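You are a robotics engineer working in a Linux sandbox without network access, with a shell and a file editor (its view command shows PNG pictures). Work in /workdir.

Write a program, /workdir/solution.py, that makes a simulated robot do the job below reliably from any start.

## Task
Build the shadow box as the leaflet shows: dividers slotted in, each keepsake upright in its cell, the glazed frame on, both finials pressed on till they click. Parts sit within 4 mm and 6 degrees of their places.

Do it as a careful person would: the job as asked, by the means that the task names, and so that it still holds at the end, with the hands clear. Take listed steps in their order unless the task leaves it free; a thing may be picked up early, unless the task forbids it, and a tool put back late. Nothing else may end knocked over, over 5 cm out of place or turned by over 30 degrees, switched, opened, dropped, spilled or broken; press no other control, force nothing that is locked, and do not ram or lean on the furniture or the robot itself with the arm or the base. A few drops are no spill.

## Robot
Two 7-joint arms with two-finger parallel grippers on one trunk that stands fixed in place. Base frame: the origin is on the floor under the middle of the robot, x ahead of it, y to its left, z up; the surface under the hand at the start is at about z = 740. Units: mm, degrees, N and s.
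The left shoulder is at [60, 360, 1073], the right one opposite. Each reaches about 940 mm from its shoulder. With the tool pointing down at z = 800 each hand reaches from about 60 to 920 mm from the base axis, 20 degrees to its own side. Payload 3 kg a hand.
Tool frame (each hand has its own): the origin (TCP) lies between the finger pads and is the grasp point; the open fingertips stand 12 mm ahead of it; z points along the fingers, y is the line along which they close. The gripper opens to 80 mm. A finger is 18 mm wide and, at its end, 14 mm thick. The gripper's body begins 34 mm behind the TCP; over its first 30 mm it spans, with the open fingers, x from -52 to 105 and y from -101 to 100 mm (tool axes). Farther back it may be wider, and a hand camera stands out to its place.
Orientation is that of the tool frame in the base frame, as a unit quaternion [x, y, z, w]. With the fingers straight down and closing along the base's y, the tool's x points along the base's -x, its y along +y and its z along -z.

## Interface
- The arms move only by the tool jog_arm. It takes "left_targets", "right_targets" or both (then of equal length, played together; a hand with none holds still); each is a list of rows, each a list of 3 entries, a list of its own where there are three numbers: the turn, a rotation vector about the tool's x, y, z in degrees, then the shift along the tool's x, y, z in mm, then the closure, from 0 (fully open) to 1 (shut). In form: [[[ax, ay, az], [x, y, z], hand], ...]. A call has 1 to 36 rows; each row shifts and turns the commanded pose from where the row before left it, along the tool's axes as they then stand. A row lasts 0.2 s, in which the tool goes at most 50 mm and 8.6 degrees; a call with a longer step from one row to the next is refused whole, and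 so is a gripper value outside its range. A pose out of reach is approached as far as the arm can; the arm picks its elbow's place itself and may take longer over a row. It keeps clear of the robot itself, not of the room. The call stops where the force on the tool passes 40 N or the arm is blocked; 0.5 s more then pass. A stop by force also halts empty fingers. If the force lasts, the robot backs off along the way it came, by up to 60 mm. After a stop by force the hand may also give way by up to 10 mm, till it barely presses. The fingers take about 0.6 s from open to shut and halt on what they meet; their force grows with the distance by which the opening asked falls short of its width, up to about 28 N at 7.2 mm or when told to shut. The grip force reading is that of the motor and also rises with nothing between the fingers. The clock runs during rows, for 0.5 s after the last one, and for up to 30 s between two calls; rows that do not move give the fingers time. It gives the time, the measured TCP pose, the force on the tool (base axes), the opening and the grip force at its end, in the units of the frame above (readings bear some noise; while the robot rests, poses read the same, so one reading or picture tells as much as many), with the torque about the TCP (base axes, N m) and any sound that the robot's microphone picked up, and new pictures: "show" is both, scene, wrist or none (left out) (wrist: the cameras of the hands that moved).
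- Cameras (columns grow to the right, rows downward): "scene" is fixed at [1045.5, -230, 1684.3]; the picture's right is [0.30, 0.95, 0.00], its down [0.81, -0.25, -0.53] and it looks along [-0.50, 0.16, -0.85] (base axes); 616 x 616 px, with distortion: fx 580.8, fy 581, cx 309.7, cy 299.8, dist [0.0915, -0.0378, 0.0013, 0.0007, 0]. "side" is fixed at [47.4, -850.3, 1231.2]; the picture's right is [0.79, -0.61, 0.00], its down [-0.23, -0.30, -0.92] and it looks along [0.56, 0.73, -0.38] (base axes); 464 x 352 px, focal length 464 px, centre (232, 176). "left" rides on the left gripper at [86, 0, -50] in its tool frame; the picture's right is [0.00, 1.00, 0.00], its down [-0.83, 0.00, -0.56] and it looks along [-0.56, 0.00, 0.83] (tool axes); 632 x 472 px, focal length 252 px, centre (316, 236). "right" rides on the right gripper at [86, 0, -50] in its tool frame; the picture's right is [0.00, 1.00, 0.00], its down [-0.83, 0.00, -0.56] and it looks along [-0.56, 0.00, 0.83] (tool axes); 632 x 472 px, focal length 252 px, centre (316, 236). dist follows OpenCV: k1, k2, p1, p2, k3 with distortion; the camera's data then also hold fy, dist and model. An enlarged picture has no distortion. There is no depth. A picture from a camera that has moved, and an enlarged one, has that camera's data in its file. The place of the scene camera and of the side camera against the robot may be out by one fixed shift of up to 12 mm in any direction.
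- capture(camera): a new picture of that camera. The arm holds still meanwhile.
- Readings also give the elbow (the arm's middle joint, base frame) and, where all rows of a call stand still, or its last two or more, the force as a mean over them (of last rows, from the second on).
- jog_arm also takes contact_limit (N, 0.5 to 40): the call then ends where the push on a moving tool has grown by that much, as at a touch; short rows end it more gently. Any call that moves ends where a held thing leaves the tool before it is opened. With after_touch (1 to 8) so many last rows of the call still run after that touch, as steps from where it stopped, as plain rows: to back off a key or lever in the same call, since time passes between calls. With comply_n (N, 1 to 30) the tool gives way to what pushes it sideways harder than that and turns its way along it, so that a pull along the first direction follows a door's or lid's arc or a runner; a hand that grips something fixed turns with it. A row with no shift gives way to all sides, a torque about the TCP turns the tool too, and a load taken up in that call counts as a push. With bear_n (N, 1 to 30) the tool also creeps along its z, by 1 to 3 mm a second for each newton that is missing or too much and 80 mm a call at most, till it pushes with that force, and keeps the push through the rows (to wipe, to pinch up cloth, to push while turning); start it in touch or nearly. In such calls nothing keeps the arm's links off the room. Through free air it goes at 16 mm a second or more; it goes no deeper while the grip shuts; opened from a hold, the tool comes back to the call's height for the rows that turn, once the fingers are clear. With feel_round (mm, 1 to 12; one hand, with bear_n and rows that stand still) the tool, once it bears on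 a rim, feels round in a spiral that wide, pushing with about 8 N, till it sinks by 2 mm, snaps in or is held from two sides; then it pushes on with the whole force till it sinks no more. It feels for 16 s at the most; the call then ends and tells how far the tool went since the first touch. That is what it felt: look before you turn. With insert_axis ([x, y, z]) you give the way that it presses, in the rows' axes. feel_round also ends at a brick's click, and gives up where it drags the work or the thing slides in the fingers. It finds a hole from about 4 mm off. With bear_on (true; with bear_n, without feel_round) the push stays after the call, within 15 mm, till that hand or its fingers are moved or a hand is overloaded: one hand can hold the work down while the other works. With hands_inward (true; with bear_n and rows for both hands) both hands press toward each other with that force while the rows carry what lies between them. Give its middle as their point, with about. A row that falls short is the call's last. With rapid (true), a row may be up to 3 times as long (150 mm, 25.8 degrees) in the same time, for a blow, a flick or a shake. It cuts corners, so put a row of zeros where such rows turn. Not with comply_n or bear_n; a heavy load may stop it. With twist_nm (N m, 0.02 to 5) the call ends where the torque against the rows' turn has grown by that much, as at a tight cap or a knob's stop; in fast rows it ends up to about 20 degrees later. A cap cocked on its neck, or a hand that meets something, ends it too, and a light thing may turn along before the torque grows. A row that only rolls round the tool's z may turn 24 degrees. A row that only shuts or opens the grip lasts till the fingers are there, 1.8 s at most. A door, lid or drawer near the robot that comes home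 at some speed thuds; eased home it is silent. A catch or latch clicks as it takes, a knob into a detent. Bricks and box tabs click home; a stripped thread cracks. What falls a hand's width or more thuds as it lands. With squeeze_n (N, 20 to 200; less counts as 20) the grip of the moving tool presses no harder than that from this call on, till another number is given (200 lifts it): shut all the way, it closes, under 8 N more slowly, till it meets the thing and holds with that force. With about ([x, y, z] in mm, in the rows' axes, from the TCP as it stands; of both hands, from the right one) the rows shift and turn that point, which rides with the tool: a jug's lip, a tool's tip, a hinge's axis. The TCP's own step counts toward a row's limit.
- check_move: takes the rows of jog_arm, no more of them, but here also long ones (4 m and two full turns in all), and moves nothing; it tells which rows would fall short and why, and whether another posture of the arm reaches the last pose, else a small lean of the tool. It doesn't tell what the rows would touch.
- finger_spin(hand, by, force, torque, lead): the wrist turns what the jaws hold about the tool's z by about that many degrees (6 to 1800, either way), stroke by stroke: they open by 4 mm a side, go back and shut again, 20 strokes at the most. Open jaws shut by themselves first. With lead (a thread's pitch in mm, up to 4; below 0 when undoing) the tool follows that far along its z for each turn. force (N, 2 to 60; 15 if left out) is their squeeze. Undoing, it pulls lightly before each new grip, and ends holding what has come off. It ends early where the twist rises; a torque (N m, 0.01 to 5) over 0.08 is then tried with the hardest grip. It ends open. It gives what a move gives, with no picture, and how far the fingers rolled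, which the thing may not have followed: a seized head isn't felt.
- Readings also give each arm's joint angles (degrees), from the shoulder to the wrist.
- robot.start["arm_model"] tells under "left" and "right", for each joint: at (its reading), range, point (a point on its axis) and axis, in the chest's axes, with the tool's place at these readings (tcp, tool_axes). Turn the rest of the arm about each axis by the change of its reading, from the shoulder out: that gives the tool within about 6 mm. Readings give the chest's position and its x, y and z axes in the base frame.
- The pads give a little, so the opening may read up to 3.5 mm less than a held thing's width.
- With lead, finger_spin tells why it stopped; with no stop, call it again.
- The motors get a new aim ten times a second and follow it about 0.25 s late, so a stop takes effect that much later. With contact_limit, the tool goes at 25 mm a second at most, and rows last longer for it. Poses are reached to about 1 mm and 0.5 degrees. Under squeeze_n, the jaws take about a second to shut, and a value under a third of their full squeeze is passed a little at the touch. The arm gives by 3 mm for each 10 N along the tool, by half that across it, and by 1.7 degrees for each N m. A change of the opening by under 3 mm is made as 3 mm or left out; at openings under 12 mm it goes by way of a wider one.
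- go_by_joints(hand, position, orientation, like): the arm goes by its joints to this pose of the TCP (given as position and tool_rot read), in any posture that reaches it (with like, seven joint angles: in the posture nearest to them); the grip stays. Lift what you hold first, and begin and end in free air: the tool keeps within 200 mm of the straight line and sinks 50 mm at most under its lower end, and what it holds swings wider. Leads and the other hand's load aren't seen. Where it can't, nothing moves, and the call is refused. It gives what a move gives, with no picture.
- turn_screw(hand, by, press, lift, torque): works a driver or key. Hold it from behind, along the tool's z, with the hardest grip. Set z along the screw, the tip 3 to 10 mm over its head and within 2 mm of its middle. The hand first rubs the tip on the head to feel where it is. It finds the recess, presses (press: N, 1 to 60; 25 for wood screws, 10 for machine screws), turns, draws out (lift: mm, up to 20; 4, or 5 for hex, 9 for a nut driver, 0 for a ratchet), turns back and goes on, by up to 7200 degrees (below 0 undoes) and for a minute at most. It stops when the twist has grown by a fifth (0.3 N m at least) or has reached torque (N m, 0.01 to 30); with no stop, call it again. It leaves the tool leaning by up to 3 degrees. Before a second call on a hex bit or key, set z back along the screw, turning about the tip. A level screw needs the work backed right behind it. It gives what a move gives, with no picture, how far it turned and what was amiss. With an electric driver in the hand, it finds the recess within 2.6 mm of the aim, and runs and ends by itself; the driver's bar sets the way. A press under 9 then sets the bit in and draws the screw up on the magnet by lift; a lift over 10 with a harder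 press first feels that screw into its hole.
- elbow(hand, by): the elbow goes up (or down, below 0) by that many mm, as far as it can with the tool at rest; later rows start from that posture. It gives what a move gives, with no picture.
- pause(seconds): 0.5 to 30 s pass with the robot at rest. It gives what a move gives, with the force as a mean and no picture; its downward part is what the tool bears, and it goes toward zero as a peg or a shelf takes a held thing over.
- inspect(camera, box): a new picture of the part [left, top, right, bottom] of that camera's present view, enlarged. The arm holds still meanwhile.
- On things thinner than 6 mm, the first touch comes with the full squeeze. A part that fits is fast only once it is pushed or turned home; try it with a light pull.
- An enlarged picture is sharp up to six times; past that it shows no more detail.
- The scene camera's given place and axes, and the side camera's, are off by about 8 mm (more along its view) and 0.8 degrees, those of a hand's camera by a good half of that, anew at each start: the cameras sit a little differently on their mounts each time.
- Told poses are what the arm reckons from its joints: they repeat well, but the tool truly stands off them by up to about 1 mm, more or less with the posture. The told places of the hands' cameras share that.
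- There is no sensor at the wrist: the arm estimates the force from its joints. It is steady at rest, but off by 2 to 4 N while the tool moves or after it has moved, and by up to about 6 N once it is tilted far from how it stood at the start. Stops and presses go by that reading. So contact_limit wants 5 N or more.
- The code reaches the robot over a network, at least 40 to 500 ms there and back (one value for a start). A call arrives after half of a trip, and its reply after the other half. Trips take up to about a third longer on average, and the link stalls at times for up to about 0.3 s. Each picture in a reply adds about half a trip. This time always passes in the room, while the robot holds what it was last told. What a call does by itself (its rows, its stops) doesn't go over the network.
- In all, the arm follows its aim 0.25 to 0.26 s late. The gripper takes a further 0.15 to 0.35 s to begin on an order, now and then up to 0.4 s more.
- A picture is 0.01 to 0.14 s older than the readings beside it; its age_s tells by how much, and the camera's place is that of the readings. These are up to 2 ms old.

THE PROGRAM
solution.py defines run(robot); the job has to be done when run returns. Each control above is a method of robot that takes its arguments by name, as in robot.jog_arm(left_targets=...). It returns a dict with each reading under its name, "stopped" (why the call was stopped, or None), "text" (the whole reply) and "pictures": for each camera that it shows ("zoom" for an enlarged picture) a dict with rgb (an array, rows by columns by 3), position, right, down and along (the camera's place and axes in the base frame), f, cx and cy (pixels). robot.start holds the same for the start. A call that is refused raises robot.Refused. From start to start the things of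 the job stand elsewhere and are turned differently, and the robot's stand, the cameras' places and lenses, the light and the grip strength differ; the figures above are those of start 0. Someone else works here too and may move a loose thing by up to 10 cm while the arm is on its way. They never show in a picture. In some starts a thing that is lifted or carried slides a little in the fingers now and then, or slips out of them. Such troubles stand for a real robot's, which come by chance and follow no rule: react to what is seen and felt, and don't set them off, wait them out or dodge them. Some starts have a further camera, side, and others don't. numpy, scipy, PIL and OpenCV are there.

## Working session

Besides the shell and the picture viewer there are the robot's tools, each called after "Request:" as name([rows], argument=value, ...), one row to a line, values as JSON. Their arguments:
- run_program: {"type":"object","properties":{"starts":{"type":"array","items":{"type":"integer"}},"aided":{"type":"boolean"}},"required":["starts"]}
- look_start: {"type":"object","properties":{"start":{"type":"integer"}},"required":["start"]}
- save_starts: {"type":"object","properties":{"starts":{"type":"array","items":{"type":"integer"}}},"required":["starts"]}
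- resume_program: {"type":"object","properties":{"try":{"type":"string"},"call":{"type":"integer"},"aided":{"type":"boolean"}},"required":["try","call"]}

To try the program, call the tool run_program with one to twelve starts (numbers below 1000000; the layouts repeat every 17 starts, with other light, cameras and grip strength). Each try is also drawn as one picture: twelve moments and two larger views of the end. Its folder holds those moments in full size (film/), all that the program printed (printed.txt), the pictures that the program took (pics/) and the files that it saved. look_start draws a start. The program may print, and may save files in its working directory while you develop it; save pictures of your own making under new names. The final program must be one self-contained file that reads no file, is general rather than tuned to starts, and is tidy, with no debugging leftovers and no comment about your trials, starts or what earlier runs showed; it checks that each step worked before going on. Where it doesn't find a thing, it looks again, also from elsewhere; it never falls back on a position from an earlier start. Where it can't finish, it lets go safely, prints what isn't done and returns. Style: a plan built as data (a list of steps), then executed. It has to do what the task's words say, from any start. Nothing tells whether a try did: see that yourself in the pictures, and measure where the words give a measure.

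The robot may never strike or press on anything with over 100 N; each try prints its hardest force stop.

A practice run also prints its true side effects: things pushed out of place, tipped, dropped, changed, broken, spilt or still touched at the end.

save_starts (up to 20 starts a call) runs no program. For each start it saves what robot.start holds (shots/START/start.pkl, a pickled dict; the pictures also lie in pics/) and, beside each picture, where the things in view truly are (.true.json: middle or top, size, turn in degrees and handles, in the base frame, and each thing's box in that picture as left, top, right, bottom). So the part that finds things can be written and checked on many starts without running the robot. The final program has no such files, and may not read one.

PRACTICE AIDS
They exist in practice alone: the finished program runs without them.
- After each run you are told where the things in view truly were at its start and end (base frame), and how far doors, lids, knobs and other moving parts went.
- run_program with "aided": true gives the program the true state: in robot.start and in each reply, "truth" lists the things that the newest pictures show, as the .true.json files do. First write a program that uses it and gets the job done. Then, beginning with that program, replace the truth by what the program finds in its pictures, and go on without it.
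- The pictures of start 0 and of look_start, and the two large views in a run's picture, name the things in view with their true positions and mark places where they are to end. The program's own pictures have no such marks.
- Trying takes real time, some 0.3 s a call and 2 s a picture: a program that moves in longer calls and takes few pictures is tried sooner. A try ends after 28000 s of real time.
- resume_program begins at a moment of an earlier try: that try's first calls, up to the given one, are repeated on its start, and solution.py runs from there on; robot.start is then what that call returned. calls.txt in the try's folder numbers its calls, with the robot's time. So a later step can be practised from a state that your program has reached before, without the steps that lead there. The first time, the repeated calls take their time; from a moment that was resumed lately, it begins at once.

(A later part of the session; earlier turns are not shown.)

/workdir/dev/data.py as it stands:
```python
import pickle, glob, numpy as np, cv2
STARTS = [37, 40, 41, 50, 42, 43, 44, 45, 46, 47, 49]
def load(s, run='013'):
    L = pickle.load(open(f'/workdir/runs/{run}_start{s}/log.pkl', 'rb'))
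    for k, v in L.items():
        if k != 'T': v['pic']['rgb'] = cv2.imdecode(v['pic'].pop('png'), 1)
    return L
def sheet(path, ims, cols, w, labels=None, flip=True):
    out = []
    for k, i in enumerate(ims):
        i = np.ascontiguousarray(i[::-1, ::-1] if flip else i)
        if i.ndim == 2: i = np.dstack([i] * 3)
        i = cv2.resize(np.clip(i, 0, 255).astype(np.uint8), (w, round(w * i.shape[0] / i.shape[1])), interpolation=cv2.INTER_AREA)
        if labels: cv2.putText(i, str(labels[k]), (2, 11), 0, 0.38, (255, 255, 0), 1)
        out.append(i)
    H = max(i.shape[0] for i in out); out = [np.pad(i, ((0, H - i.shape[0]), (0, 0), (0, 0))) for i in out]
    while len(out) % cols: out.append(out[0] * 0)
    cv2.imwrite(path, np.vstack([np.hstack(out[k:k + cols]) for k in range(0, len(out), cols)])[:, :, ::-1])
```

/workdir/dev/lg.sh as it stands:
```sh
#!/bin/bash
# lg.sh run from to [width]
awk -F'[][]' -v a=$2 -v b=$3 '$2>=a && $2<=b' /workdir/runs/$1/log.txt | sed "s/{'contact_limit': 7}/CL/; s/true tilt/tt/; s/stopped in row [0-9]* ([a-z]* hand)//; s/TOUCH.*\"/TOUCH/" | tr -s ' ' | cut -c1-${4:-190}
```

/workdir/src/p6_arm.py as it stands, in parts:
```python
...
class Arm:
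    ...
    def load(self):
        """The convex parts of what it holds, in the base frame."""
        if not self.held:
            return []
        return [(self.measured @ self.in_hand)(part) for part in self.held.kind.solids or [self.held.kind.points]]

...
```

```bash
cd /workdir && cat src/p9*; cat dev/log.py; cat dev/pv.py
```

```text
# ---------------------------------------------------------------- building

ATTEMPTS = 9    # moves and checks that one step may take
TOUCH = 7       # N at which a hand that feels its way stops
FEELING_OFFSETS = [(0, 0), (1.3, 0), (-1.3, 0), (0, 1.3), (0, -1.3), (2.6, 0), (-2.6, 0)]


def clicks(reply):
    return any(sound in reply['text'].partition('heard')[2] for sound in ('snap', 'click'))


class Builder(Surveyor):
    """Carries out the steps. Each action moves the work on by one stage and tells if it is done."""

    def carry_out(self, step):
        goal = (self.scene.case.pose @ step.place).p
        free = [part for part in self.scene.parts if part.kind is step.kind and not part.place]
        thing = min(free, key=lambda part: np.linalg.norm(part.middle - goal) if part.pose else np.inf)
        reason = 'it did not come to rest in its place'
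        for _ in range(ATTEMPTS):
            try:
                self.examine(thing)
                if getattr(self, step.action)(thing, step.place):
                    thing.pose, thing.place = self.scene.case.pose @ step.place, step.place
                    return
            except Setback as setback:
                reason = str(setback)
                self.let_go()
        raise Setback(reason)

    # ------------------------------------------------------------ the leaflet's actions

    def slot_in(self, divider, place):
        aside, above, tilt = self.misplacement(divider, place)
        if aside < 3 and above < 2.5:
            return True
        self.transfer(divider, place)
        return False

    def stand_in(self, keepsake, place):
        aside, above, tilt = self.misplacement(keepsake, place)
        standing = above < 3 and tilt < 12
        if standing and aside < 2.5:
            return True
        if standing and aside < 18:
            self.slide(keepsake, (self.scene.case.pose @ place).p)
        else:
            self.transfer(keepsake, place)
        return False

    def lay_on(self, frame, place):
        aside, above, tilt = self.misplacement(frame, place)
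        if aside < 3 and above < 2.5:
            return True
        self.transfer(frame, place)
        return False

    def press_on(self, finial, place):
        aside, above, tilt = self.misplacement(finial, place)
        if aside > 3.5 or above > 5 or tilt > 20:
            finial.clicked = False
            self.transfer(finial, place)
            return False
        if not finial.clicked:
            arm = self.touch_top(finial, (self.scene.case.pose @ place).p)
            for force in (20, 28):
                finial.clicked = finial.clicked or clicks(arm.move(arm.aim, rest=10, bear_n=force))
            self.go(arm, arm.aim.shifted(Z * 30))
        return finial.clicked

    def misplacement(self, thing, place):
        """By how much the thing is beside and above its place, and how far it is tilted."""
        goal, kind = self.scene.case.pose @ place, thing.kind
        points = kind.hull if kind.solids else kind.middle[None]
        offsets = min(((thing.pose @ symmetry)(points) - goal(points) for symmetry in kind.turns),
                      key=np.linalg.norm)
        return np.linalg.norm(offsets[:, :2], axis=1).max(), np.abs(offsets[:, 2]).max(), thing.pose.tilt

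    # ------------------------------------------------------------ taking and setting down

    def choose(self, transfers):
        """The first of these transfers whose whole way the arm can follow."""
        for transfer in transfers[:30]:
            arm = transfer.arm
            self.make_way_for(arm)
            if arm.can_follow(self.way(arm, transfer.pick) + self.way(arm, transfer.put, transfer.pick)):
                return transfer
        return None

    def transfer(self, thing, place):
        """Bring the thing to its place, or else to a spot from where that can be done."""
        kind, planner = thing.kind, Planner(self.scene, thing)
        goal = self.scene.case.pose @ place
        if thing.pose.tilt > 45:
            return self.set_aside(thing, planner, kind.turning_grips, range(0, 111, 10), thing.middle)
        drops = np.arange(0, 28, 2) if isinstance(kind, Round) else (0,)
        transfer = self.choose(planner.best(self.arms, kind.grips, [(0, goal @ t) for t in kind.turns], drops))
        if not transfer:
            return self.set_aside(thing, planner, kind.grips, (0,), (goal.p[0] - 150, goal.p[1] / 2, MAT_Z))
        arm = transfer.arm
        in_case = self.scene.case.pose.inverse @ transfer.put @ transfer.grip.pose.inverse
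        self.pick_up(thing, transfer)
        self.carry(arm, self.aloft(arm, self.scene.case.pose @ in_case @ arm.in_hand.inverse))
        self.check_case(arm)
        put = self.scene.case.pose @ in_case @ arm.in_hand.inverse
        self.set_down(arm, put, transfer, snug=True)
        thing.pose = thing.pose.shifted(-Z * transfer.drop)

    def set_aside(self, thing, planner, grips, tilts, near):
        """Set the thing on a free spot of the mat, as nearly upright as can be."""
        kind, goals = thing.kind, []
        for rank, spot in enumerate(self.scene.free_spots(thing, near)):
            for tilt in {side * tilt for tilt in tilts for side in SIDES}:
                for symmetry in kind.turns[::2]:
                    pose = symmetry @ Pose(R=turn(Y * tilt))
                    resting = spot - Z * pose(kind.points)[:, 2].min() - pose(kind.middle) * (1, 1, 0)
                    goals.append((2 * rank + abs(tilt), pose.shifted(resting)))
        transfer = self.choose(planner.best(self.arms, grips, goals))
        if not transfer:
            raise Setback(f'no hand can get at the {kind.name}')
        self.pick_up(thing, transfer)
        put = transfer.put @ transfer.grip.pose.inverse @ transfer.arm.in_hand.inverse
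        self.carry(transfer.arm, self.aloft(transfer.arm, put))
        self.set_down(transfer.arm, put, transfer)

    def align(self, arm, goal):
        """Go to the goal, and again till the arm also reads that it is there."""
        for _ in range(4):
            error = arm.measured.inverse @ goal
            if np.linalg.norm(error(SPHERE * 50) - SPHERE * 50, axis=1).max() < 0.6:
                break
            if arm.aim is goal:
                arm.aim = arm.measured
            self.go(arm, goal, rest=3)
        arm.aim = goal

    def pick_up(self, thing, transfer):
        arm, pick = transfer.arm, transfer.pick
        back = -pick.R[:, 2]
        over = ((thing.pose(thing.kind.points) - pick.p) @ back).max() + FINGERTIP + 8
        arm.width = transfer.opening
        self.travel(arm, pick.shifted(back * over))
        self.align(arm, arm.aim)
        self.check_unmoved(thing, arm)
        self.go(arm, arm.aim.shifted(-back * over), pace=6, contact_limit=TOUCH)
        arm.grip(0)
        if abs(arm.opening - transfer.grip.width) > 3.5:
            arm.grip(transfer.opening)
            raise Setback(f'the fingers missed the {thing.kind.name}')
        short = pick.inverse(arm.measured.p) * (1, 0, 1)
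        arm.held, arm.in_hand = thing, (transfer.grip.pose @ Pose(short)).inverse
        self.origin, self.held_width = arm.measured, arm.opening
        self.go(arm, arm.aim.shifted(Z * 20), pace=8)

    def check_unmoved(self, thing, arm):
        kind = thing.kind
        if isinstance(kind, Round):
            patch, = self.patches(thing, [arm.look(thing.middle + SPHERE * 34)], 6)
            pose = climb([patch], thing.pose, (2, 2, 0, 0, 0))
            patch.learn(pose, 1.5)
            there = patch.likeness(pose) > 0.8
        else:
            pose, quality = fit_edges(kind, thing.pose, [arm.look()], 5, (2, 2, 0.01, 0.01, 0.01, 1))
            there = quality > 0.2
        if not there or np.linalg.norm(pose.p - thing.pose.p) > 4:
            raise Setback(f'the {kind.name} has been moved')

    def carry(self, arm, goal):
        self.travel(arm, goal, pace=30, spin=6)
        if arm.opening < self.held_width - 3:
            raise Setback(f'the {arm.held.kind.name} slipped')

    def check_case(self, arm):
        case = self.scene.case
        pose, quality = fit_edges(CASE, case.pose, [arm.look()], 5, (1, 1, 0.01, 0.01, 0.01, 0.5))
        if quality > 0.25 and np.linalg.norm(pose.p - case.pose.p) < 3:
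            self.scene.move_case(pose)

    def set_down(self, arm, put, transfer, snug=False):
        """Lower the held thing to `put` and let go. A snug place is felt for if the way is blocked."""
        kind = arm.held.kind
        above = {FRAME: 22, FINIAL: 10}.get(kind, 31 - transfer.drop)
        self.go(arm, self.aloft(arm, put))
        self.align(arm, put.shifted(Z * above))
        if snug and kind is FINIAL:
            reply = arm.move(arm.aim, rest=10, bear_n=16, feel_round=4, insert_axis=(-Z @ put.R).tolist())
            arm.held.clicked = clicks(reply)
        else:
            for x, y in FEELING_OFFSETS if snug else FEELING_OFFSETS[:1]:
                goal = put.shifted(Pose(R=(put @ arm.in_hand).R)((x, y, 0)) * (1, 1, 0))
                if x or y:
                    self.go(arm, arm.aim.shifted(Z * 2))
                    self.align(arm, goal.at_height(arm.aim.p[2]))
                arm.move(goal.shifted(-Z), pace=4, contact_limit=TOUCH)
                if arm.measured.p[2] < put.p[2] + 4:
                    break
        self.release(arm, arm.opening + Planner.RELEASE)

    def touch_top(self, thing, foot):
        """Put shut fingers on top of a round thing whose foot is there; gives the arm."""
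        thing.pose = Pose(foot)
        planner = Planner(self.scene, thing)
        grips = [Round.grip(thing.kind.height + 0.3 * abs(lean) + 1, 0, lean, 0, abs(lean)) for lean in (0, 12, -12)]
        transfer = self.choose(planner.best(self.arms, grips, [(0, thing.pose @ t) for t in thing.kind.turns]))
        if not transfer:
            raise Setback(f'no hand can get at the {thing.kind.name}')
        arm = transfer.arm
        arm.width = 0
        self.travel(arm, transfer.put.shifted(Z * 6))
        self.align(arm, arm.aim)
        if not arm.move(arm.aim.shifted(-Z * 14), pace=1.5, contact_limit=5)['stopped']:
            raise Setback(f'the {thing.kind.name} was not felt')
        return arm

    def slide(self, thing, goal):
        """Slide a keepsake along the floor of its cell with a finger on its top."""
        arm = self.touch_top(thing, thing.pose.p)
        arm.move(arm.aim.shifted((goal - thing.pose.p) * (1, 1, 0) - Z * 0.5), pace=1, rest=2)
        thing.pose = Pose(goal)
        self.go(arm, arm.aim.shifted(Z * 30), pace=10)

    def release(self, arm, opening):
        thing = arm.held
        thing.pose = arm.measured @ arm.in_hand
        arm.grip(opening)
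        arm.held = None
        self.go(arm, arm.aim.shifted(Z * 30), pace=10)

    def let_go(self):
        """Put back what a hand still holds, and lift the hands clear."""
        for arm in self.arms:
            if arm.held and arm.opening > self.held_width - 3:
                arm.move(self.aloft(arm, arm.aim), self.aloft(arm, self.origin), pace=30)
                arm.move(self.origin, pace=4, contact_limit=TOUCH)
                self.release(arm, self.held_width + 8)
            elif arm.held:
                arm.held.pose = Pose(arm.measured.p).at_height(MAT_Z)
                arm.held = None
            arm.move(self.aloft(arm, arm.aim))


def run(robot):
    builder, done = Builder(robot), 0
    try:
        builder.get_bearings()
        for step in PLAN:
            builder.carry_out(step)
            done += 1
    except (Setback, robot.Refused) as trouble:
        print(f'Stopped: {trouble}. Not done:', '; '.join(map(str, PLAN[done:])))
    builder.let_go()
    for arm in builder.arms:
        builder.park(arm)


# ================================================================ DEV ONLY
import pickle, time, traceback, functools
np.set_printoptions(suppress=True, precision=1, linewidth=200)
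_F = None; _T = {}; _N = [0, 0.0]; _V = []; _SUM = []
def _log(*a): print(f'[{_N[0]}]', *a, file=_F, flush=True)
def _P(p): return 'None' if p is None else f'{p.p} yaw {p.yaw:.1f} tilt {p.tilt:.1f}'
class _Robot:
    def __init__(s, r): s._r = r; s.start = r.start; s.Refused = r.Refused; s._note(r.start)
    def _note(s, r):
        if r.get('truth'): _T['now'] = r['truth']
    def __getattr__(s, n):
        def f(**k):
            r = getattr(s._r, n)(**k); _N[0] += 1; s._note(r)
            extra = [l.replace('the force on the tool changed by as much as was asked; the commanded pose now lies on the ', 'TOUCH ')[:300] for l in r['text'].split('\n') if not l.startswith(('left_', 'right_', 'chest', 'time_s', 'stops so')) and 'joints allow' not in l and l.strip()]
            if n == 'jog_arm':
                h = 'left' if 'left_targets' in k else 'right'; o = {a: b for a, b in k.items() if 'targets' not in a}
                if 'heard' in r['text']: _log('KEYS', [k for k in r if not k.startswith(('left', 'right', 'chest'))])
                if extra or o: _log('      jog', h, o, r[h + '_position'], 'F', r[h + '_ft_force'], 'w', r[h + '_gripper_width'], extra)
            elif n == 'check_move' and any('short' in x for x in r): _log('      check', r['text'][:160].replace('\n', ' '))
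            return r
        return f
_KEY = {'ink bottle': 'bottle', 'watch face': 'watch', 'cotton reel': 'reel', 'china knob': 'knob', 'glazed frame': 'frame', 'long divider': 'teal', 'short divider': 'yellow'}
def _truth(kind, pose):
    ts = [t for t in _T.get('now', []) if _KEY.get(kind.name, kind.name) in t['name']]
    if not ts or pose is None: return ''
    m = pose(kind.middle if kind is not CASE else (0, 9.5, 26.5)); t = min(ts, key=lambda t: np.linalg.norm(m - t['centre']))
    return f"ERR {m - t['centre']} true tilt {t['tilt']} yaw {t['yaw']}"
def _wrap(owner, name, after=None, before=None):
    old = owner[name] if isinstance(owner, dict) else getattr(owner, name)
    def new(*a, **k):
        if before: before(*a, **k)
        r = old(*a, **k)
        if after: after(r, *a, **k)
        return r
    if isinstance(owner, dict): owner[name] = new
    else: setattr(owner, name, new)
def _vinit(r, v, picture, arm):
    p = dict(picture); p['png'] = cv2.imencode('.png', p.pop('rgb'))[1]; v.n = _N[0]
    v.rec = dict(pic=p, n=_N[0], hand=arm.name, tool=(v.tool.p, v.tool.R), opening=v.opening, load=v.load, truth=_T.get('now')); _V.append(v.rec)
_wrap(View, '__init__', _vinit)
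_wrap(Setback, '__init__', lambda r, s, *a: (_log('  SETBACK', *a), _SUM.append(f'{_N[0]}:{str(a[0])[:45]}')))
_wrap(globals(), 'calibrate', lambda r, arm, *a: _log('  calibrate', arm.name, _P(r[0]), f'q {r[1]:.2f}', r[2].p))
_FITS = []
def _fe(r, kind, pose, views, reach, *a):
    _log('    edges', kind.name, [v.n for v in views], 'shift', r[0].p - pose.p, f'{r[0].yaw - pose.yaw:.2f} tilt {r[0].tilt:.1f} q {r[1]:.2f}', _truth(kind, r[0]))
    _FITS.append(dict(kind=kind.name, start=(pose.p, pose.R), end=(r[0].p, r[0].R), views=[v.n for v in views], reach=reach))
_wrap(globals(), 'fit_edges', _fe)
def _fr(r, patches, pose, reach):
    kind = patches[0].kind
    _log('    round', kind.name, [p.view.n for p in patches], 'shift', r(kind.middle) - pose(kind.middle), f'tilt {r.tilt:.0f} like', np.array([p.likeness(r) for p in patches]), _truth(kind, r))
    _FITS.append(dict(kind=kind.name, start=(pose.p, pose.R), end=(r.p, r.R), views=[p.view.n for p in patches], reach=reach, known=[(t.kind.name, t.pose.p, t.pose.R) for t in _T['b'].scene.known()]))
_wrap(globals(), 'fit_round', _fr)
_wrap(Surveyor, '__init__', lambda r, s, *a: _T.__setitem__('b', s))
_wrap(Surveyor, 'assign', lambda r, s, t, *a: _log('  assign', t.kind.name, r, _P(t.pose)))
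_wrap(Surveyor, 'examine', lambda r, s, t, *a, **k: _log('  examined', t.kind.name, _P(t.pose), _truth(t.kind, t.pose)))
_wrap(Builder, 'misplacement', lambda r, s, t, p: _log('  misplacement', np.array(r)))
def _state(s):
    return dict(arms={a.name: (a.mount.p, a.mount.R, a.white_balance) for a in s.arms}, mat=s.scene.mat and (s.scene.mat.p, s.scene.mat.R),
                things=[[q and (q.p, q.R) for q in (t.pose, t.place)] for t in (s.scene.case, s.scene.rack, *s.scene.parts)])
_STATES = {}
def _step(s, step): _log('STEP', PLAN.index(step), step); _STATES[PLAN.index(step)] = (_N[0], _state(s))
_wrap(Builder, 'carry_out', before=_step)
_wrap(Builder, 'pick_up', lambda r, s, t, tr: _log('  picked', f'w {tr.arm.opening}', 'short', tr.arm.in_hand.inverse.p - tr.grip.pose.p),
      lambda s, t, tr: _log('  transfer', tr.arm.name, f'cost {tr.cost:.1f} open {tr.opening} drop {tr.drop}', 'grip', tr.grip.pose.p, 'pick', tr.pick.p, tr.arm.attitude(tr.pick), 'put', tr.put.p, tr.arm.attitude(tr.put)))
_wrap(Builder, 'align', lambda r, s, arm, g: _log('    align', arm.measured.p - g.p, (arm.attitude(arm.measured) - arm.attitude(g)).round(2).tolist(), 'aim', arm.aim.p - g.p))
_run = run
RESUME = None
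#RESUME#
def run(robot):
    global _F, PLAN
    _F = open('log.txt', 'w'); t0 = time.time()
    if RESUME:
        first, n, st = pickle.loads(RESUME); _N[0] = n
        def bearings(s):
            for a in s.arms: a.mount = Pose(*st['arms'][a.name][:2]); a.white_balance = st['arms'][a.name][2]
            s.scene.mat = Pose(*st['mat'])
            for t, (p, q) in zip((s.scene.case, s.scene.rack, *s.scene.parts), st['things']): t.pose, t.place = p and Pose(*p), q and Pose(*q)
        Surveyor.get_bearings = bearings; old = Builder.carry_out
        Builder.carry_out = lambda s, step: old(s, step) if first <= PLAN.index(step) <= LAST else None
    try: _run(_Robot(robot))
    except Exception: _log(traceback.format_exc()); print(traceback.format_exc()[-600:])
    finally:
        pickle.dump(dict(views=_V, fits=_FITS, states=_STATES, end=_state(_T['b'])), open('log.pkl', 'wb'))
        print(f'{time.time() - t0:.0f}s cpu {time.process_time():.0f}s', '; '.join(_SUM)[:500])
import sys,pickle,cv2; sys.path.insert(0,'dev')
from data import sheet
L=pickle.load(open(f'runs/{sys.argv[1]}/log.pkl','rb')); ns=[a for a in sys.argv[2:]]
vs=[v for v in L['views'] if any((int(a.split('-')[0])<=v['n']<=int(a.split('-')[-1])) for a in ns)]
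sheet('view/a.png',[cv2.imdecode(v['pic']['png'],1) for v in vs],min(4,len(vs)),400,[f"{v['n']} {v['hand']}" for v in vs])
```

```bash
cd /workdir && dev/lg.sh 018_start1 898 1200 230
```

```text
[898] STEP 11 china knob at (0, -58) in the case
[921] round china knob [907, 914, 921] shift [0.1 2.6 1.5] tilt 1 like [2.7 2.9 2.7] ERR [ 1.8 -0.2 0. ] tt 0 yaw -6.0
[921] examined china knob [ 405.7 -210.2 747.7] yaw 0.0 tilt 0.0 ERR [ 1.7 -0.2 0.2] tt 0 yaw -6.0
[921] misplacement [245.4 6.3 0. ]
[922] transfer right cost 2.9 open 43.5 drop 0 grip [ 0. 0. 23.] pick [ 405.7 -210.2 770.7] [0. 0. 0. 0.] put [532. 0.3 777. ] [ 0. -0. 0. -35.7]
[923] align [-0.2 -0. -0.4] [-0.23, 0.0, 0.0, -0.11] aim [0. 0. 0.]
[930] jog right CL [405.5, -210.2, 771.2] F [0.2, 0.0, 0.9] w 44.0 []
[932] picked w 28.4 short [-0.2 0. 0.5]
[939] edges case [939] shift [ 1.2 -1.1 -0. ] -0.14 tilt 0.0 q 0.70 ERR [ 0.7 -0.5 0.5] tt 0 yaw -90.0
[944] align [ 0. 0.6 -0.8] [0.19, -0.54, 0.0, 0.22] aim [0. 0. 0.]
[945] jog right CL [532.7, 0.3, 776.7] F [0.3, -0.6, 3.2] w 28.4 []
[969] round china knob [955, 962, 969] shift [0.1 0.9 0.7] tilt 0 like [2.7 2.8 2.5] ERR [1.1 0. 0.4] tt 0 yaw -42.0
[969] examined china knob [533. 1. 753.9] yaw 0.0 tilt 0.0 ERR [1. 0. 0.4] tt 0 yaw -42.0
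[969] misplacement [1.7 0.1 0. ]
[969] STEP 12 cog at (-66, -58) in the case
[991] round cog [977, 984, 991] shift [ 0. 2.8 -1.8] tilt 2 like [1.9 2.4 2.3] ERR [ 3.8 2. -1.8] tt 20 yaw -122.0
[991] examined cog [ 381.8 -134.1 744.3] yaw 0.0 tilt 0.0 ERR [ 3.8 1.9 -1.7] tt 20 yaw -122.0
[991] misplacement [250.3 9.7 0. ]
[992] transfer right cost 4.7 open 29.8 drop 0 grip [ 0. 0. 18.] pick [ 381.8 -134.1 762.3] [0. 0. 0. 0.] put [533. 65.4 772. ] [ 0. 0. -0. 0.1]
[997] align [-0.6 0.6 -0.4] [0.11, -0.11, 0.0, 0.0] aim [0. 0. 0.]
[1004] jog right CL [381.4, -133.7, 764.2] F [0.2, -1.0, 1.3] w 29.8 [': the force on the tool passed its limit at 40 N (the readings are from after the stop); the commanded pose is now the measured one']
[1004] SETBACK : the force on the tool passed its limit at 40 N (the readings are from after the stop); the commanded pose is now the measured one
[1023] round cog [1014, 1021, 1023] shift [-4.3 -0.9 -0. ] tilt 4 like [2. 2.3 2.3] ERR [ 1.5 1. -0.7] tt 18 yaw -119.0
[1023] examined cog [ 377.6 -135.3 744.7] yaw 0.0 tilt 0.0 ERR [ 1.6 0.7 -0.3] tt 18 yaw -119.0
[1023] misplacement [253.8 9.3 0. ]
[1024] transfer right cost 3.9 open 29.8 drop 0 grip [ 0. 0. 18.] pick [ 377.6 -135.3 762.7] [0. 0. 0. 0.] put [533. 65.4 772. ] [ 0. 0. -0. 0.1]
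[1029] align [-0.5 0. 0.3] [0.0, 0.0, 0.0, -0.23] aim [0. 0. 0.]
[1036] jog right CL [377.5, -135.5, 764.8] F [-0.9, -0.2, 0.7] w 29.6 [": TOUCH]
[1036] SETBACK : the force on the tool changed by as much as was asked; the commanded pose now lies on the row's line, as far along as the tool got
[1060] round cog [1046, 1053, 1060] shift [0. 1.1 0.4] tilt 9 like [2.2 2.4 2.3] ERR [2.6 1.7 0.2] tt 17 yaw -120.0
[1060] examined cog [ 377.8 -134.8 745.6] yaw 0.0 tilt 0.0 ERR [2.8 1.2 0.6] tt 17 yaw -120.0
[1060] misplacement [253.3 8.4 0. ]
[1061] transfer right cost 2.1 open 29.8 drop 0 grip [ 0. 0. 18.] pick [ 377.8 -134.8 763.6] [0. 0. 0. 0.] put [533. 65.4 772. ] [ 0. 0. -0. 0.1]
[1066] align [-0.2 0.5 -0.2] [0.11, -0.0, 0.0, -0.11] aim [0. 0. 0.]
[1068] jog right CL [377.9, -134.8, 764.5] F [0.6, 0.6, 5.4] w 30.0 []
[1070] picked w 14.6 short [-0. 0. 0.7]
[1077] edges case [1077] shift [0.1 0.5 0. ] 0.01 tilt 0.0 q 0.60 ERR [0.8 0.1 0.5] tt 0 yaw -90.0
[1082] align [-0.2 0.5 0.2] [0.11, -0.23, 0.0, 0.19] aim [0. 0. 0.]
[1083] jog right CL [532.8, 66.3, 771.4] F [0.4, -0.3, 1.9] w 14.6 []
[1107] round cog [1093, 1100, 1107] shift [-0.1 -0.4 0.8] tilt 4 like [2.4 2. 2.3] ERR [ 1.8 -0.1 -0.5] tt 0 yaw -122.0
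[1107] examined cog [532.5 65.9 753.6] yaw 0.0 tilt 0.0 ERR [ 1.5 -0.1 -0.4] tt 0 yaw -122.0
[1107] misplacement [0.7 0.4 0. ]
[1107] STEP 13 glazed frame at (0, 0) in the case
[1117] edges glazed frame [1110, 1117] shift [ 1.7 -2.6 -1.1] 0.16 tilt 0.2 q 0.91 ERR [ 1.4 -0.4 -1.1] tt 0 yaw -90.0
[1117] edges glazed frame [1110, 1117] shift [-0.1 0.1 -0. ] -0.07 tilt 0.0 q 0.94 ERR [ 1.3 -0.3 -1.1] tt 0 yaw -90.0
[1117] examined glazed frame [ 611.3 -275.3 746.9] yaw 90.1 tilt 0.0 ERR [ 1.3 -0.3 -1.1] tt 0 yaw -90.0
[1117] misplacement [276.2 35.2 0. ]
[1118] transfer right cost 4.3 open 30.6 drop 0 grip [ 0. 91. 16.8] pick [ 520.3 -275.5 763.7] [ 0. 0. -0. 90.1] put [500.3 -0.2 798.8] [ 0. 0. -0. 90.2]
[1123] align [-0.5 0.3 0.7] [0.24, 0.24, 0.0, -0.17] aim [0. 0. 0.]
[1129] edges glazed frame [1129] shift [-0.5 2. 0. ] -0.07 tilt 0.0 q 0.84 ERR [ 0.8 1.7 -1.1] tt 0 yaw -90.0
[1130] jog right CL [519.4, -275.5, 763.6] F [-1.6, 0.5, 0.9] w 30.2 []
[1132] picked w 15.6 short [-0. 0. 0.]
[1139] edges case [1139] shift [-0. -0.1 -0. ] -0.04 tilt 0.0 q 0.18 ERR [ 0.7 -0. 0.5] tt 0 yaw -90.0
[1144] align [0.4 0. 0.4] [0.24, 0.08, 0.0, 0.01] aim [0. 0. 0.]
[1145] jog right CL [500.1, -0.4, 798.0] F [0.2, -0.3, -0.4] w 15.6 []
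[1162] edges glazed frame [1155, 1162] shift [ 1.5 -0.1 0.1] -0.00 tilt 0.1 q 0.89 ERR [ 1.6 -0.1 -0.9] tt 0 yaw -90.0
[1162] edges glazed frame [1155, 1162] shift [-0. 0. -0.] -0.02 tilt 0.0 q 0.90 ERR [ 1.6 -0.1 -0.9] tt 0 yaw -90.0
[1162] examined glazed frame [592.6 -0.1 781.1] yaw 90.1 tilt 0.0 ERR [ 1.6 -0.1 -0.9] tt 0 yaw -90.0
[1162] misplacement [1.3 0.9 0. ]
[1162] STEP 14 finial at (103, 0) in the case
[1179] round finial [1170, 1177, 1179] shift [0.7 0. 1.5] tilt 5 like [2.7 2.5 2.6] ERR [1.4 0.2 0. ] tt 0 yaw -131.0
[1179] examined finial [454.6 17.4 747.7] yaw 0.0 tilt 0.0 ERR [1.6 0.4 0.2] tt 0 yaw -131.0
[1179] misplacement [182.4 46.8 0. ]
[1180] transfer right cost 2.0 open 29 drop 0 grip [ 0. 0. 15.5] pick [454.6 17.4 763.2] [0. 0. 0. 0.] put [ 591.6 -103. 810. ] [ 0. 0. -0. 0.2]
[1185] align [-0.4 1. 0.7] [-0.23, 0.46, 0.0, 0.34] aim [0. 0. 0.]
[1192] jog right CL [454.3, 18.2, 764.1] F [0.3, 0.2, 0.8] w 29.0 []
[1194] picked w 14.0 short [-0.3 0. 1. ]
[1198] edges case [1198] shift [ 0.1 0.1 -0. ] 0.02 tilt 0.0 q 0.07 ERR [0.8 0.2 0.5] tt 0 yaw -90.0
```

```bash
cd /workdir && dev/lg.sh 018_start1 1200 1460 330; ls runs/018_start1 runs/018_start1/film; cat runs/018_start1/printed.txt | head -30
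```

```text
[1203] align [0.5 0.2 0.3] [0.0, -0.23, 0.0, 0.31] aim [0. 0. 0.]
[1204] jog right {'bear_n': 16, 'feel_round': 4, 'insert_axis': [-1.2693212919219408e-06, -9.463863425771909e-06, 0.9999999999544116]} [590.8, -105.3, 811.7] F [-0.5, -1.0, 1.7] w 14.0 ['the right tool went since the first touch: [-1.5, -2.9, 0.2]', ': it sank and bears again, or is held from two sides; the commanded pose is now
[1228] round finial [1214, 1221, 1228] shift [-0.6 0.1 0.2] tilt 3 like [2.5 2.1 2. ] ERR [ 1.5 -0.2 -0.2] tt 0 yaw -131.0
[1228] examined finial [ 590.6 -105.1 795.3] yaw 0.0 tilt 0.0 ERR [ 1.6 -0.1 -0.2] tt 0 yaw -131.0
[1228] misplacement [2.4 0.8 0. ]
[1230] align [-0.3 -0.1 0. ] [0.0, -0.23, 0.0, 0.23] aim [0. 0. 0.]
[1231] jog right {'contact_limit': 5} [591.8, -103.5, 824.7] F [-0.8, 0.0, 2.1] w 0.0 [": TOUCH]
[1232] KEYS ['stopped', 'text', 'time_s', 'heard', 'stops so far', 'truth', 'pictures']
[1232] jog right {'bear_n': 20} [592.4, -102.7, 823.2] F [-4.1, -1.0, 19.6] w 0.0 ['heard: snap']
[1233] STEP 15 finial at (-103, 0) in the case
[1235] SETBACK the right hand fell short
[1259] round finial [1245, 1252, 1259] shift [-1.3 -1.3 2. ] tilt 6 like [2.5 2.5 2.6] ERR [-185.6 52.9 -46.5] tt 0 yaw -131.0
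[1259] examined finial [404.5 -51.9 748.1] yaw 0.0 tilt 0.0 ERR [-185.5 53.1 -46.4] tt 0 yaw -131.0
[1259] misplacement [242.5 46.4 0. ]
[1260] transfer right cost 2.8 open 29 drop 0 grip [ 0. 0. 15.5] pick [404.5 -51.9 763.6] [0. 0. 0. 0.] put [591. 103. 810.] [ 0. 0. -0. 0.2]
[1265] align [ 0.6 -0.5 0.2] [-0.23, 0.34, 0.0, 0.11] aim [0. 0. 0.]
[1272] jog right CL [405.1, -51.7, 763.4] F [0.9, 1.6, 1.6] w 29.6 []
[1274] picked w 13.8 short [ 0.8 0. -0.1]
[1281] edges case [1281] shift [0. 0.2 0. ] -0.03 tilt 0.0 q 0.15 ERR [0.8 2.2 0.5] tt 0 yaw -90.0
[1286] align [-0.9 -0. 0.4] [0.23, 0.11, 0.0, 0.08] aim [0. 0. 0.]
[1287] KEYS ['stopped', 'text', 'time_s', 'the right tool went since the first touch', 'heard', 'stops so far', '', 'truth', 'pictures']
[1287] jog right {'bear_n': 16, 'feel_round': 4, 'insert_axis': [-1.2693212919219408e-06, -9.463863425771909e-06, 0.9999999999544116]} [592.5, 100.9, 809.3] F [1.0, 0.0, 2.3] w 13.8 ['the right tool went since the first touch: [1.0, -2.2, -6.5]', 'heard: snap', ': it sank and bears again, or is held from two sides; the commanded
[1311] round finial [1297, 1304, 1311] shift [-0.3 -2.7 0.4] tilt 6 like [2.1 1.8 2.1] ERR [ 2.4 206.2 -0.2] tt 0 yaw -131.0
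[1311] examined finial [591.5 98.3 794.4] yaw 0.0 tilt 0.0 ERR [ 2.5 206.3 -0.1] tt 0 yaw -131.0
[1311] misplacement [4.8 0.1 0. ]
[1313] transfer left cost 2.0 open 29 drop 0 grip [ 0. 0. 15.5] pick [591.5 98.3 809.9] [0. 0. 0. 0.] put [591. 103. 810.] [ 0. 0. -0. 0.2]
[1318] align [ 0. -0.2 0.6] [0.34, -0.34, 0.0, 0.0] aim [0. 0. 0.]
[1320] jog left CL [591.8, 97.8, 809.9] F [0.6, -1.3, 1.4] w 28.6 []
[1322] picked w 14.0 short [0.2 0. 0.1]
[1329] edges case [1329] shift [0.1 0. 0. ] -0.01 tilt 0.0 q 0.03 ERR [ 1.9 -2.9 -13.5] tt 7 yaw -90.0
[1334] align [-0.2 -0.5 -0.4] [0.11, -0.11, 0.0, -0.15] aim [0. 0. 0.]
[1335] jog left {'bear_n': 16, 'feel_round': 4, 'insert_axis': [-1.2693212919219408e-06, -9.463863425771909e-06, 0.9999999999544116]} [596.3, 115.4, 810.5] F [-5.3, -1.9, 5.7] w 14.0 ['the left tool went since the first touch: [5.1, 11.6, -0.4]']
[1349] round finial [1340, 1347, 1349] shift [-1.8 0.1 -0.9] tilt 4 like [2.1 1.7 1.9] ERR [ 0.2 0.5 -0.6] tt 0 yaw 51.0
[1349] examined finial [594.4 115.6 793.7] yaw 0.0 tilt 0.0 ERR [ 0.4 0.6 -0.8] tt 0 yaw 51.0
[1349] misplacement [13. 0.8 0. ]
[1350] transfer left cost 2.7 open 29 drop 0 grip [ 0. 0. 15.5] pick [594.4 115.6 809.2] [ 0. 0. 0. 36.] put [591. 103. 810.] [ 0. 0. -0. 0.2]
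[1355] align [-0.4 -0.2 -0.3] [-0.14, 0.07, 0.0, 0.0] aim [0. 0. 0.]
[1362] jog left CL [594.4, 115.1, 808.6] F [0.6, -1.8, 0.7] w 29.2 []
[1364] picked w 13.6 short [-0.2 0. -0.5]
[1371] edges case [1371] shift [-0. -0. -0.] -0.00 tilt 0.0 q 0.08 ERR [ 10.8 -3. -13.5] tt 7 yaw -95.0
[1376] align [-0.2 -0.6 0. ] [0.34, -0.23, 0.0, 0.08] aim [0. 0. 0.]
[1377] jog left {'bear_n': 16, 'feel_round': 4, 'insert_axis': [-1.2693212919219408e-06, -9.463863425771909e-06, 0.9999999999544116]} [590.9, 103.6, 809.3] F [5.3, 3.0, 2.7] w 14.0 ['the left tool went since the first touch: [0.4, -0.5, -0.2]']
[1393] round finial [1382, 1386, 1393] shift [-2.8 -0.5 0. ] tilt 3 like [2. 1.8 2.1] ERR [ 0.3 0.2 -0.2] tt 0 yaw 47.0
[1393] examined finial [588.4 103.2 794.4] yaw 0.0 tilt 0.0 ERR [ 0.4 0.2 -0.1] tt 0 yaw 47.0
[1393] misplacement [2.6 0.1 0. ]
[1399] align [-0. 0.5 -0.7] [-0.23, 0.0, 0.0, -0.46] aim [0. 0. 0.]
[1400] jog left {'contact_limit': 5} [590.9, 103.6, 823.2] F [-0.3, -0.4, 1.8] w 0.0 [": TOUCH]
[1401] jog left {'bear_n': 20} [591.7, 103.1, 823.0] F [-7.0, 3.1, 19.0] w 0.0 []
[1402] jog left {'bear_n': 28} [592.1, 103.0, 822.9] F [-8.4, 3.9, 28.5] w 0.0 []
[1405] SETBACK the left hand fell short
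[1414] round finial [1410, 1412, 1414] shift [-1.9 0. -0.4] tilt 3 like [2. 1.8 2.1] ERR [ 0.1 0.1 -0.4] tt 0 yaw 47.0
[1414] examined finial [589.4 103.1 794.4] yaw 0.0 tilt 0.0 ERR [ 0.4 0.1 -0.1] tt 0 yaw 47.0
[1414] misplacement [1.6 0.1 0. ]
[1420] align [ 0.6 -0.6 -0.2] [-0.34, -0.11, 0.0, 0.11] aim [0. 0. 0.]
[1421] jog left {'contact_limit': 5} [591.5, 102.4, 823.3] F [0.9, -0.3, 2.2] w 0.0 [": TOUCH]
[1422] jog left {'bear_n': 20} [591.9, 102.2, 823.0] F [-3.7, 2.2, 20.1] w 0.0 []
[1423] jog left {'bear_n': 28} [592.4, 102.0, 822.9] F [-6.1, 3.6, 26.2] w 0.0 []
[1426] SETBACK the left hand fell short
[1440] round finial [1431, 1438, 1440] shift [-1. -0.4 -0.2] tilt 3 like [2. 1.8 2.1] ERR [-0. -0.3 -0.2] tt 0 yaw 47.0
[1440] examined finial [590.1 102.8 794. ] yaw 0.0 tilt 0.0 ERR [ 0.1 -0.2 -0.5] tt 0 yaw 47.0
[1440] misplacement [0.9 0.5 0. ]
[1446] align [0.2 0.2 0.8] [-0.34, -0.11, 0.0, 0.0] aim [0. 0. 0.]
[1447] jog left {'contact_limit': 5} [591.3, 103.4, 823.3] F [2.6, -1.8, 1.4] w 0.0 [": TOUCH]
[1448] jog left {'bear_n': 20} [591.8, 103.1, 823.0] F [-4.1, 1.8, 19.7] w 0.0 []
[1449] jog left {'bear_n': 28} [592.1, 102.7, 822.8] F [-5.5, 2.5, 27.7] w 0.0 []
[1450] SETBACK the left hand fell short
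runs/018_start1:
calls.txt
film
film.png
log.pkl
log.txt
pics
printed.txt
solution.py

runs/018_start1/film:
00_973s.png
01_1025s.png
02_1079s.png
03_1137s.png
04_1198s.png
05_1263s.png
06_1263s.png
07_1330s.png
08_1401s.png
09_1475s.png
10_1553s.png
11_1617s.png
Stopped: the left hand fell short. Not done: finial at (-103, 0) in the case
961s cpu 26s 1004:stopped in row 3 (right hand): the force on t; 1036:stopped in row 3 (right hand): the force on t; 1235:the right hand fell short; 1405:the left hand fell short; 1426:the left hand fell short; 1450:the left hand fell short
```

```bash
cd /workdir && sed -n 1,40p runs/018_start1/calls.txt | cut -c1-150; echo ...; sed -n 900,935p runs/018_start1/calls.txt | cut -c1-170; ls -la --time-style=full-iso runs/013*/printed.txt | cut -c30-; nproc
```

```text
1 2.4 s jog_arm
2 4.4 s jog_arm
3 5.5 s pause
4 6.6 s pause
5 7.7 s pause
6 7.8 s capture
7 10.1 s jog_arm
8 11.2 s pause
9 12.2 s pause
10 12.3 s capture
11 14.8 s jog_arm
12 16.4 s jog_arm
13 17.4 s pause
14 18.5 s pause
15 19.6 s pause
16 19.7 s capture
17 22.0 s jog_arm
18 23.1 s pause
19 24.3 s pause
20 24.4 s capture
21 29.6 s jog_arm
22 30.7 s pause
23 31.8 s pause
24 31.8 s inspect
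25 34.1 s jog_arm
26 35.2 s pause
27 36.3 s pause
28 37.4 s pause
29 37.5 s inspect
30 39.5 s jog_arm
31 40.6 s pause
32 41.7 s pause
33 42.8 s pause
34 42.9 s inspect
35 45.5 s jog_arm
36 46.6 s pause
37 47.7 s pause
38 48.8 s pause
39 49.0 s inspect
40 51.8 s jog_arm
...
900 976.4 s check_move
901 979.4 s jog_arm
902 979.5 s inspect
903 980.7 s pause
904 980.8 s inspect
905 981.9 s pause
906 982.0 s inspect
907 983.1 s pause
908 985.1 s jog_arm
909 985.2 s inspect
910 986.4 s pause
911 986.5 s inspect
912 987.6 s pause
913 987.7 s inspect
914 988.8 s pause
915 990.9 s jog_arm
916 991.0 s inspect
917 992.1 s pause
918 992.2 s inspect
919 993.3 s pause
920 993.4 s inspect
921 994.5 s pause
922 996.5 s check_move
923 998.9 s jog_arm
924 999.0 s inspect
925 1000.1 s pause
926 1000.2 s inspect
927 1001.4 s pause
928 1001.4 s inspect
929 1002.6 s pause
930 1004.1 s jog_arm
931 1006.2 s jog_arm
932 1007.4 s jog_arm
933 1011.1 s jog_arm
934 1011.2 s capture
935 1012.3 s pause
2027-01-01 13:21:24.800438337 +0000 runs/013_start37/printed.txt
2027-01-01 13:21:17.185033861 +0000 runs/013_start40/printed.txt
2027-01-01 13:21:55.379250044 +0000 runs/013_start41/printed.txt
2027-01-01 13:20:56.300615795 +0000 runs/013_start42/printed.txt
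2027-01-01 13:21:20.473699265 +0000 runs/013_start43/printed.txt
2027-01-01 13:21:14.535412198 +0000 runs/013_start44/printed.txt
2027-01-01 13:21:19.708098940 +0000 runs/013_start45/printed.txt
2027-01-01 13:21:26.411482971 +0000 runs/013_start46/printed.txt
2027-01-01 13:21:01.007226165 +0000 runs/013_start47/printed.txt
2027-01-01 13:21:08.403749464 +0000 runs/013_start49/printed.txt
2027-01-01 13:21:11.627270392 +0000 runs/013_start50/printed.txt
2
```

```bash
cd /workdir && cat > /tmp/t.py <<'E'
import pickle,numpy as np
np.set_printoptions(suppress=True,precision=2)
L=pickle.load(open('runs/018_start1/log.pkl','rb'))
for v in L['views'][:24]:
    p,R=v['tool']; print(v['n'],v['hand'],R.T@(np.array(v['pic']['position'])-p), v['pic'].get('age_s'))
print(L['views'][0]['pic'].keys())
E
python /tmp/t.py; cat dev/h.py; cat dev/t_r.py
```

```text
907 right [ 85.4   -0.   -50.33] 0.025
914 right [ 85.4   -0.19 -50.5 ] 0.041
921 right [ 85.3   -0.27 -50.2 ] 0.044
929 right [ 85.3   -0.37 -50.2 ] 0.016
939 right [ 85.28   0.14 -50.19] 0.036
955 right [ 85.4   -0.2  -50.21] 0.038
962 right [ 85.55   0.14 -50.37] 0.028
969 right [ 85.2   -0.36 -50.41] 0.03
977 right [ 85.4   -0.16 -50.24] 0.041
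984 right [ 85.23  -0.02 -50.5 ] 0.034
991 right [ 85.4    0.01 -50.31] 0.023
1003 right [ 85.2   -0.5  -50.27] 0.033
1014 right [ 85.3   -0.2  -50.47] 0.026
1021 right [ 85.47  -0.42 -50.53] 0.042
1023 right [ 85.6    0.07 -50.17] 0.035
1035 right [ 85.5    0.06 -50.1 ] 0.033
1046 right [ 85.4   -0.31 -50.2 ] 0.03
1053 right [ 85.56   0.14 -50.35] 0.033
1060 right [ 85.3   -0.2  -49.96] 0.026
1067 right [ 85.6   -0.07 -49.9 ] 0.021
1077 right [ 85.3    0.03 -50.14] 0.04
1093 right [ 85.    -0.4  -50.34] 0.039
1100 right [ 85.36   0.13 -50.14] 0.038
1107 right [ 85.3   -0.06 -50.13] 0.045
dict_keys(['position', 'right', 'down', 'along', 'f', 'cx', 'cy', 'age_s', 'png'])
import sys, time, glob; sys.path.insert(0,'dev')
from data import *
exec(''.join(open(n).read() for n in sorted(glob.glob('src/p*.py'))))
np.set_printoptions(suppress=True,precision=1,linewidth=200)
class A:
    def __init__(s): s.mount=Pose(); s.white_balance=np.ones(3,np.float32)
def view(e,arms):
    a=arms[e['hand']]; p=e['pic']; a.opening=e['width']
    R=np.stack([p['right'],p['down'],p['along']],1); C=Pose((86,0,-50),np.array([[0,1,0],[-.8290,0,-.5592],[-.5592,0,.8290]]).T)
    a.measured=Pose(p['position'],R)@C.inverse
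    return View(p,a)
cal=pickle.load(open('dev/cal.pkl','rb')); WB=pickle.load(open('dev/wb.pkl','rb'))
KIND=dict(bottle=BOTTLE,face=WATCH,reel=REEL,thimble=THIMBLE,rose=ROSE,toadstool=TOADSTOOL,nest=NEST,knob=KNOB,cog=COG,finial=FINIAL)
def setup(s):
    L=load(s); arms={'left':A(),'right':A()}; off={}
    tr=[t for t in L['T'].values() if 'case' in t['name']][0]; C=np.array(tr['centre'][:2])-turn(Z*tr['yaw'])[:2,1]*9.5
    for h in arms:
        arms[h].mount=Pose(*cal[s,h][:2]); arms[h].white_balance=WB[s,h]; off[h]=np.r_[cal[s,h][2][:2]-C,0]
    return L,arms,off,Pose(*cal[s,'left'][2:])
def draw(p,pose):
    v=p.view; px=np.dstack(np.meshgrid(*[np.arange(p.SIZE)]*2))/p.zoom+p.origin
    im=np.nan_to_num(v.sample(v.rgb,px)); lab=p.labels(pose).astype(np.float32)
    e=(lab!=np.roll(lab,1,0))|(lab!=np.roll(lab,1,1)); im[e]=(255,255,0); im[~p.seen]*=.5
    return im
exec(open('dev/h.py').read())
from multiprocessing import Pool
def job(s):
    rng=np.random.default_rng(s); L,arms,off,case=setup(s); out=[]
    for k,t in L['T'].items():
        n=k.rstrip('0123456789')
        if n not in KIND: continue
        kind=KIND[n]; vs=[view(L[k+j],arms) for j in('_0','_1','_2')]; c=np.array(t['centre'])+off[L[k+'_0']['hand']]
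        t0=time.time()
        P=Pose([*(c[:2]+rng.normal(0,2,2)),746])
        ps=[Patch(v,kind,P,6,()) for v in vs]; F=fit_round(ps,P,6); ef=sum(p.evidence(F) for p in ps)
        U=climb(ps,Pose(F(kind.middle)-kind.middle),(1,1,1,0,0)); eu=sum(p.evidence(U) for p in ps)
        out.append((n,s,t['tilt'],F.tilt,F(kind.middle)-c,U(kind.middle)-c,(ef-eu)/ef,[p.likeness(F) for p in ps],time.time()-t0,np.hstack([draw(p,F) for p in ps])))
    return out
if __name__=='__main__':
    R=sorted(sum(Pool(2).map(job,STARTS),[]),key=lambda r:r[:2])
    for n in KIND:
        r=[x for x in R if x[0]==n and x[2]<3]; print(n,len(r),'tilt',np.array([x[3] for x in r]).round(),'xy',np.array([np.hypot(*x[5][:2]) for x in r]).max().round(1),'z',np.array([x[5][2] for x in r]).mean().round(1),np.array([x[5][2] for x in r]).std().round(1),'gain%.3f'%max(x[6] for x in r),'like',np.array([min(x[7]) for x in r]).min().round(1),'%.1fs'%r[0][8])
        for x in R:
            if x[0]==n and x[2]>=3: print('  ',x[1],x[2],round(x[3]),x[4],end='\n' if x is [y for y in R if y[0]==n and y[2]>=3][-1] else '')
    T=[x for x in R if x[2]>=40 or abs(x[3]-x[2])>8]
    sheet('view/a.png',[x[9] for x in T],4,420,[f'{x[0]} {x[1]} {x[2]} {x[3]:.0f}' for x in T],flip=False)
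```

```bash
cd /workdir && python dev/pv.py 018_start1 977 984 991 1003 1129 1139 1198 1214 && python - <<'E'
import pickle,glob,numpy as np
for f in sorted(glob.glob('shots/*/start.pkl'))[:6]:
    s=pickle.load(open(f,'rb'))
    for h in('left','right'):
        p=s['pictures'][h]; print(f,h,np.round(np.array(p['position'])-s[h+'_position'],1),p['f'],p['cx'],p['cy'],p['rgb'].shape,np.round(p['along'],3))
E
```

```text
shots/0/start.pkl left [-85.4  -0.3  49.8] 252.0 316.0 236.0 (472, 632, 3) [ 0.562  0.    -0.827]
shots/0/start.pkl right [-85.6  -0.3  50.3] 252.0 316.0 236.0 (472, 632, 3) [ 0.562 -0.001 -0.827]
shots/1/start.pkl left [-85.6  -0.3  50.3] 252.0 316.0 236.0 (472, 632, 3) [ 0.561 -0.    -0.828]
shots/1/start.pkl right [-85.4  -0.1  50. ] 252.0 316.0 236.0 (472, 632, 3) [ 0.563 -0.    -0.827]
shots/10/start.pkl left [-85.7  -0.2  50.2] 252.0 316.0 236.0 (472, 632, 3) [ 0.561 -0.001 -0.828]
shots/10/start.pkl right [-86.   -0.6  50.1] 252.0 316.0 236.0 (472, 632, 3) [ 0.562  0.    -0.827]
shots/11/start.pkl left [-85.9   0.3  50.2] 252.0 316.0 236.0 (472, 632, 3) [ 0.563 -0.    -0.827]
shots/11/start.pkl right [-85.6   0.3  50.1] 252.0 316.0 236.0 (472, 632, 3) [ 0.561  0.    -0.828]
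shots/12/start.pkl left [-86.7  -0.2  49.8] 252.0 316.0 236.0 (472, 632, 3) [ 0.563  0.001 -0.826]
shots/12/start.pkl right [-86.9  -0.5  50.2] 252.0 316.0 236.0 (472, 632, 3) [ 0.564  0.001 -0.826]
shots/13/start.pkl left [-86.2  -0.4  50.2] 252.0 316.0 236.0 (472, 632, 3) [ 0.563  0.001 -0.827]
shots/13/start.pkl right [-86.   -1.2  50.2] 252.0 316.0 236.0 (472, 632, 3) [ 0.562  0.002 -0.827]
```

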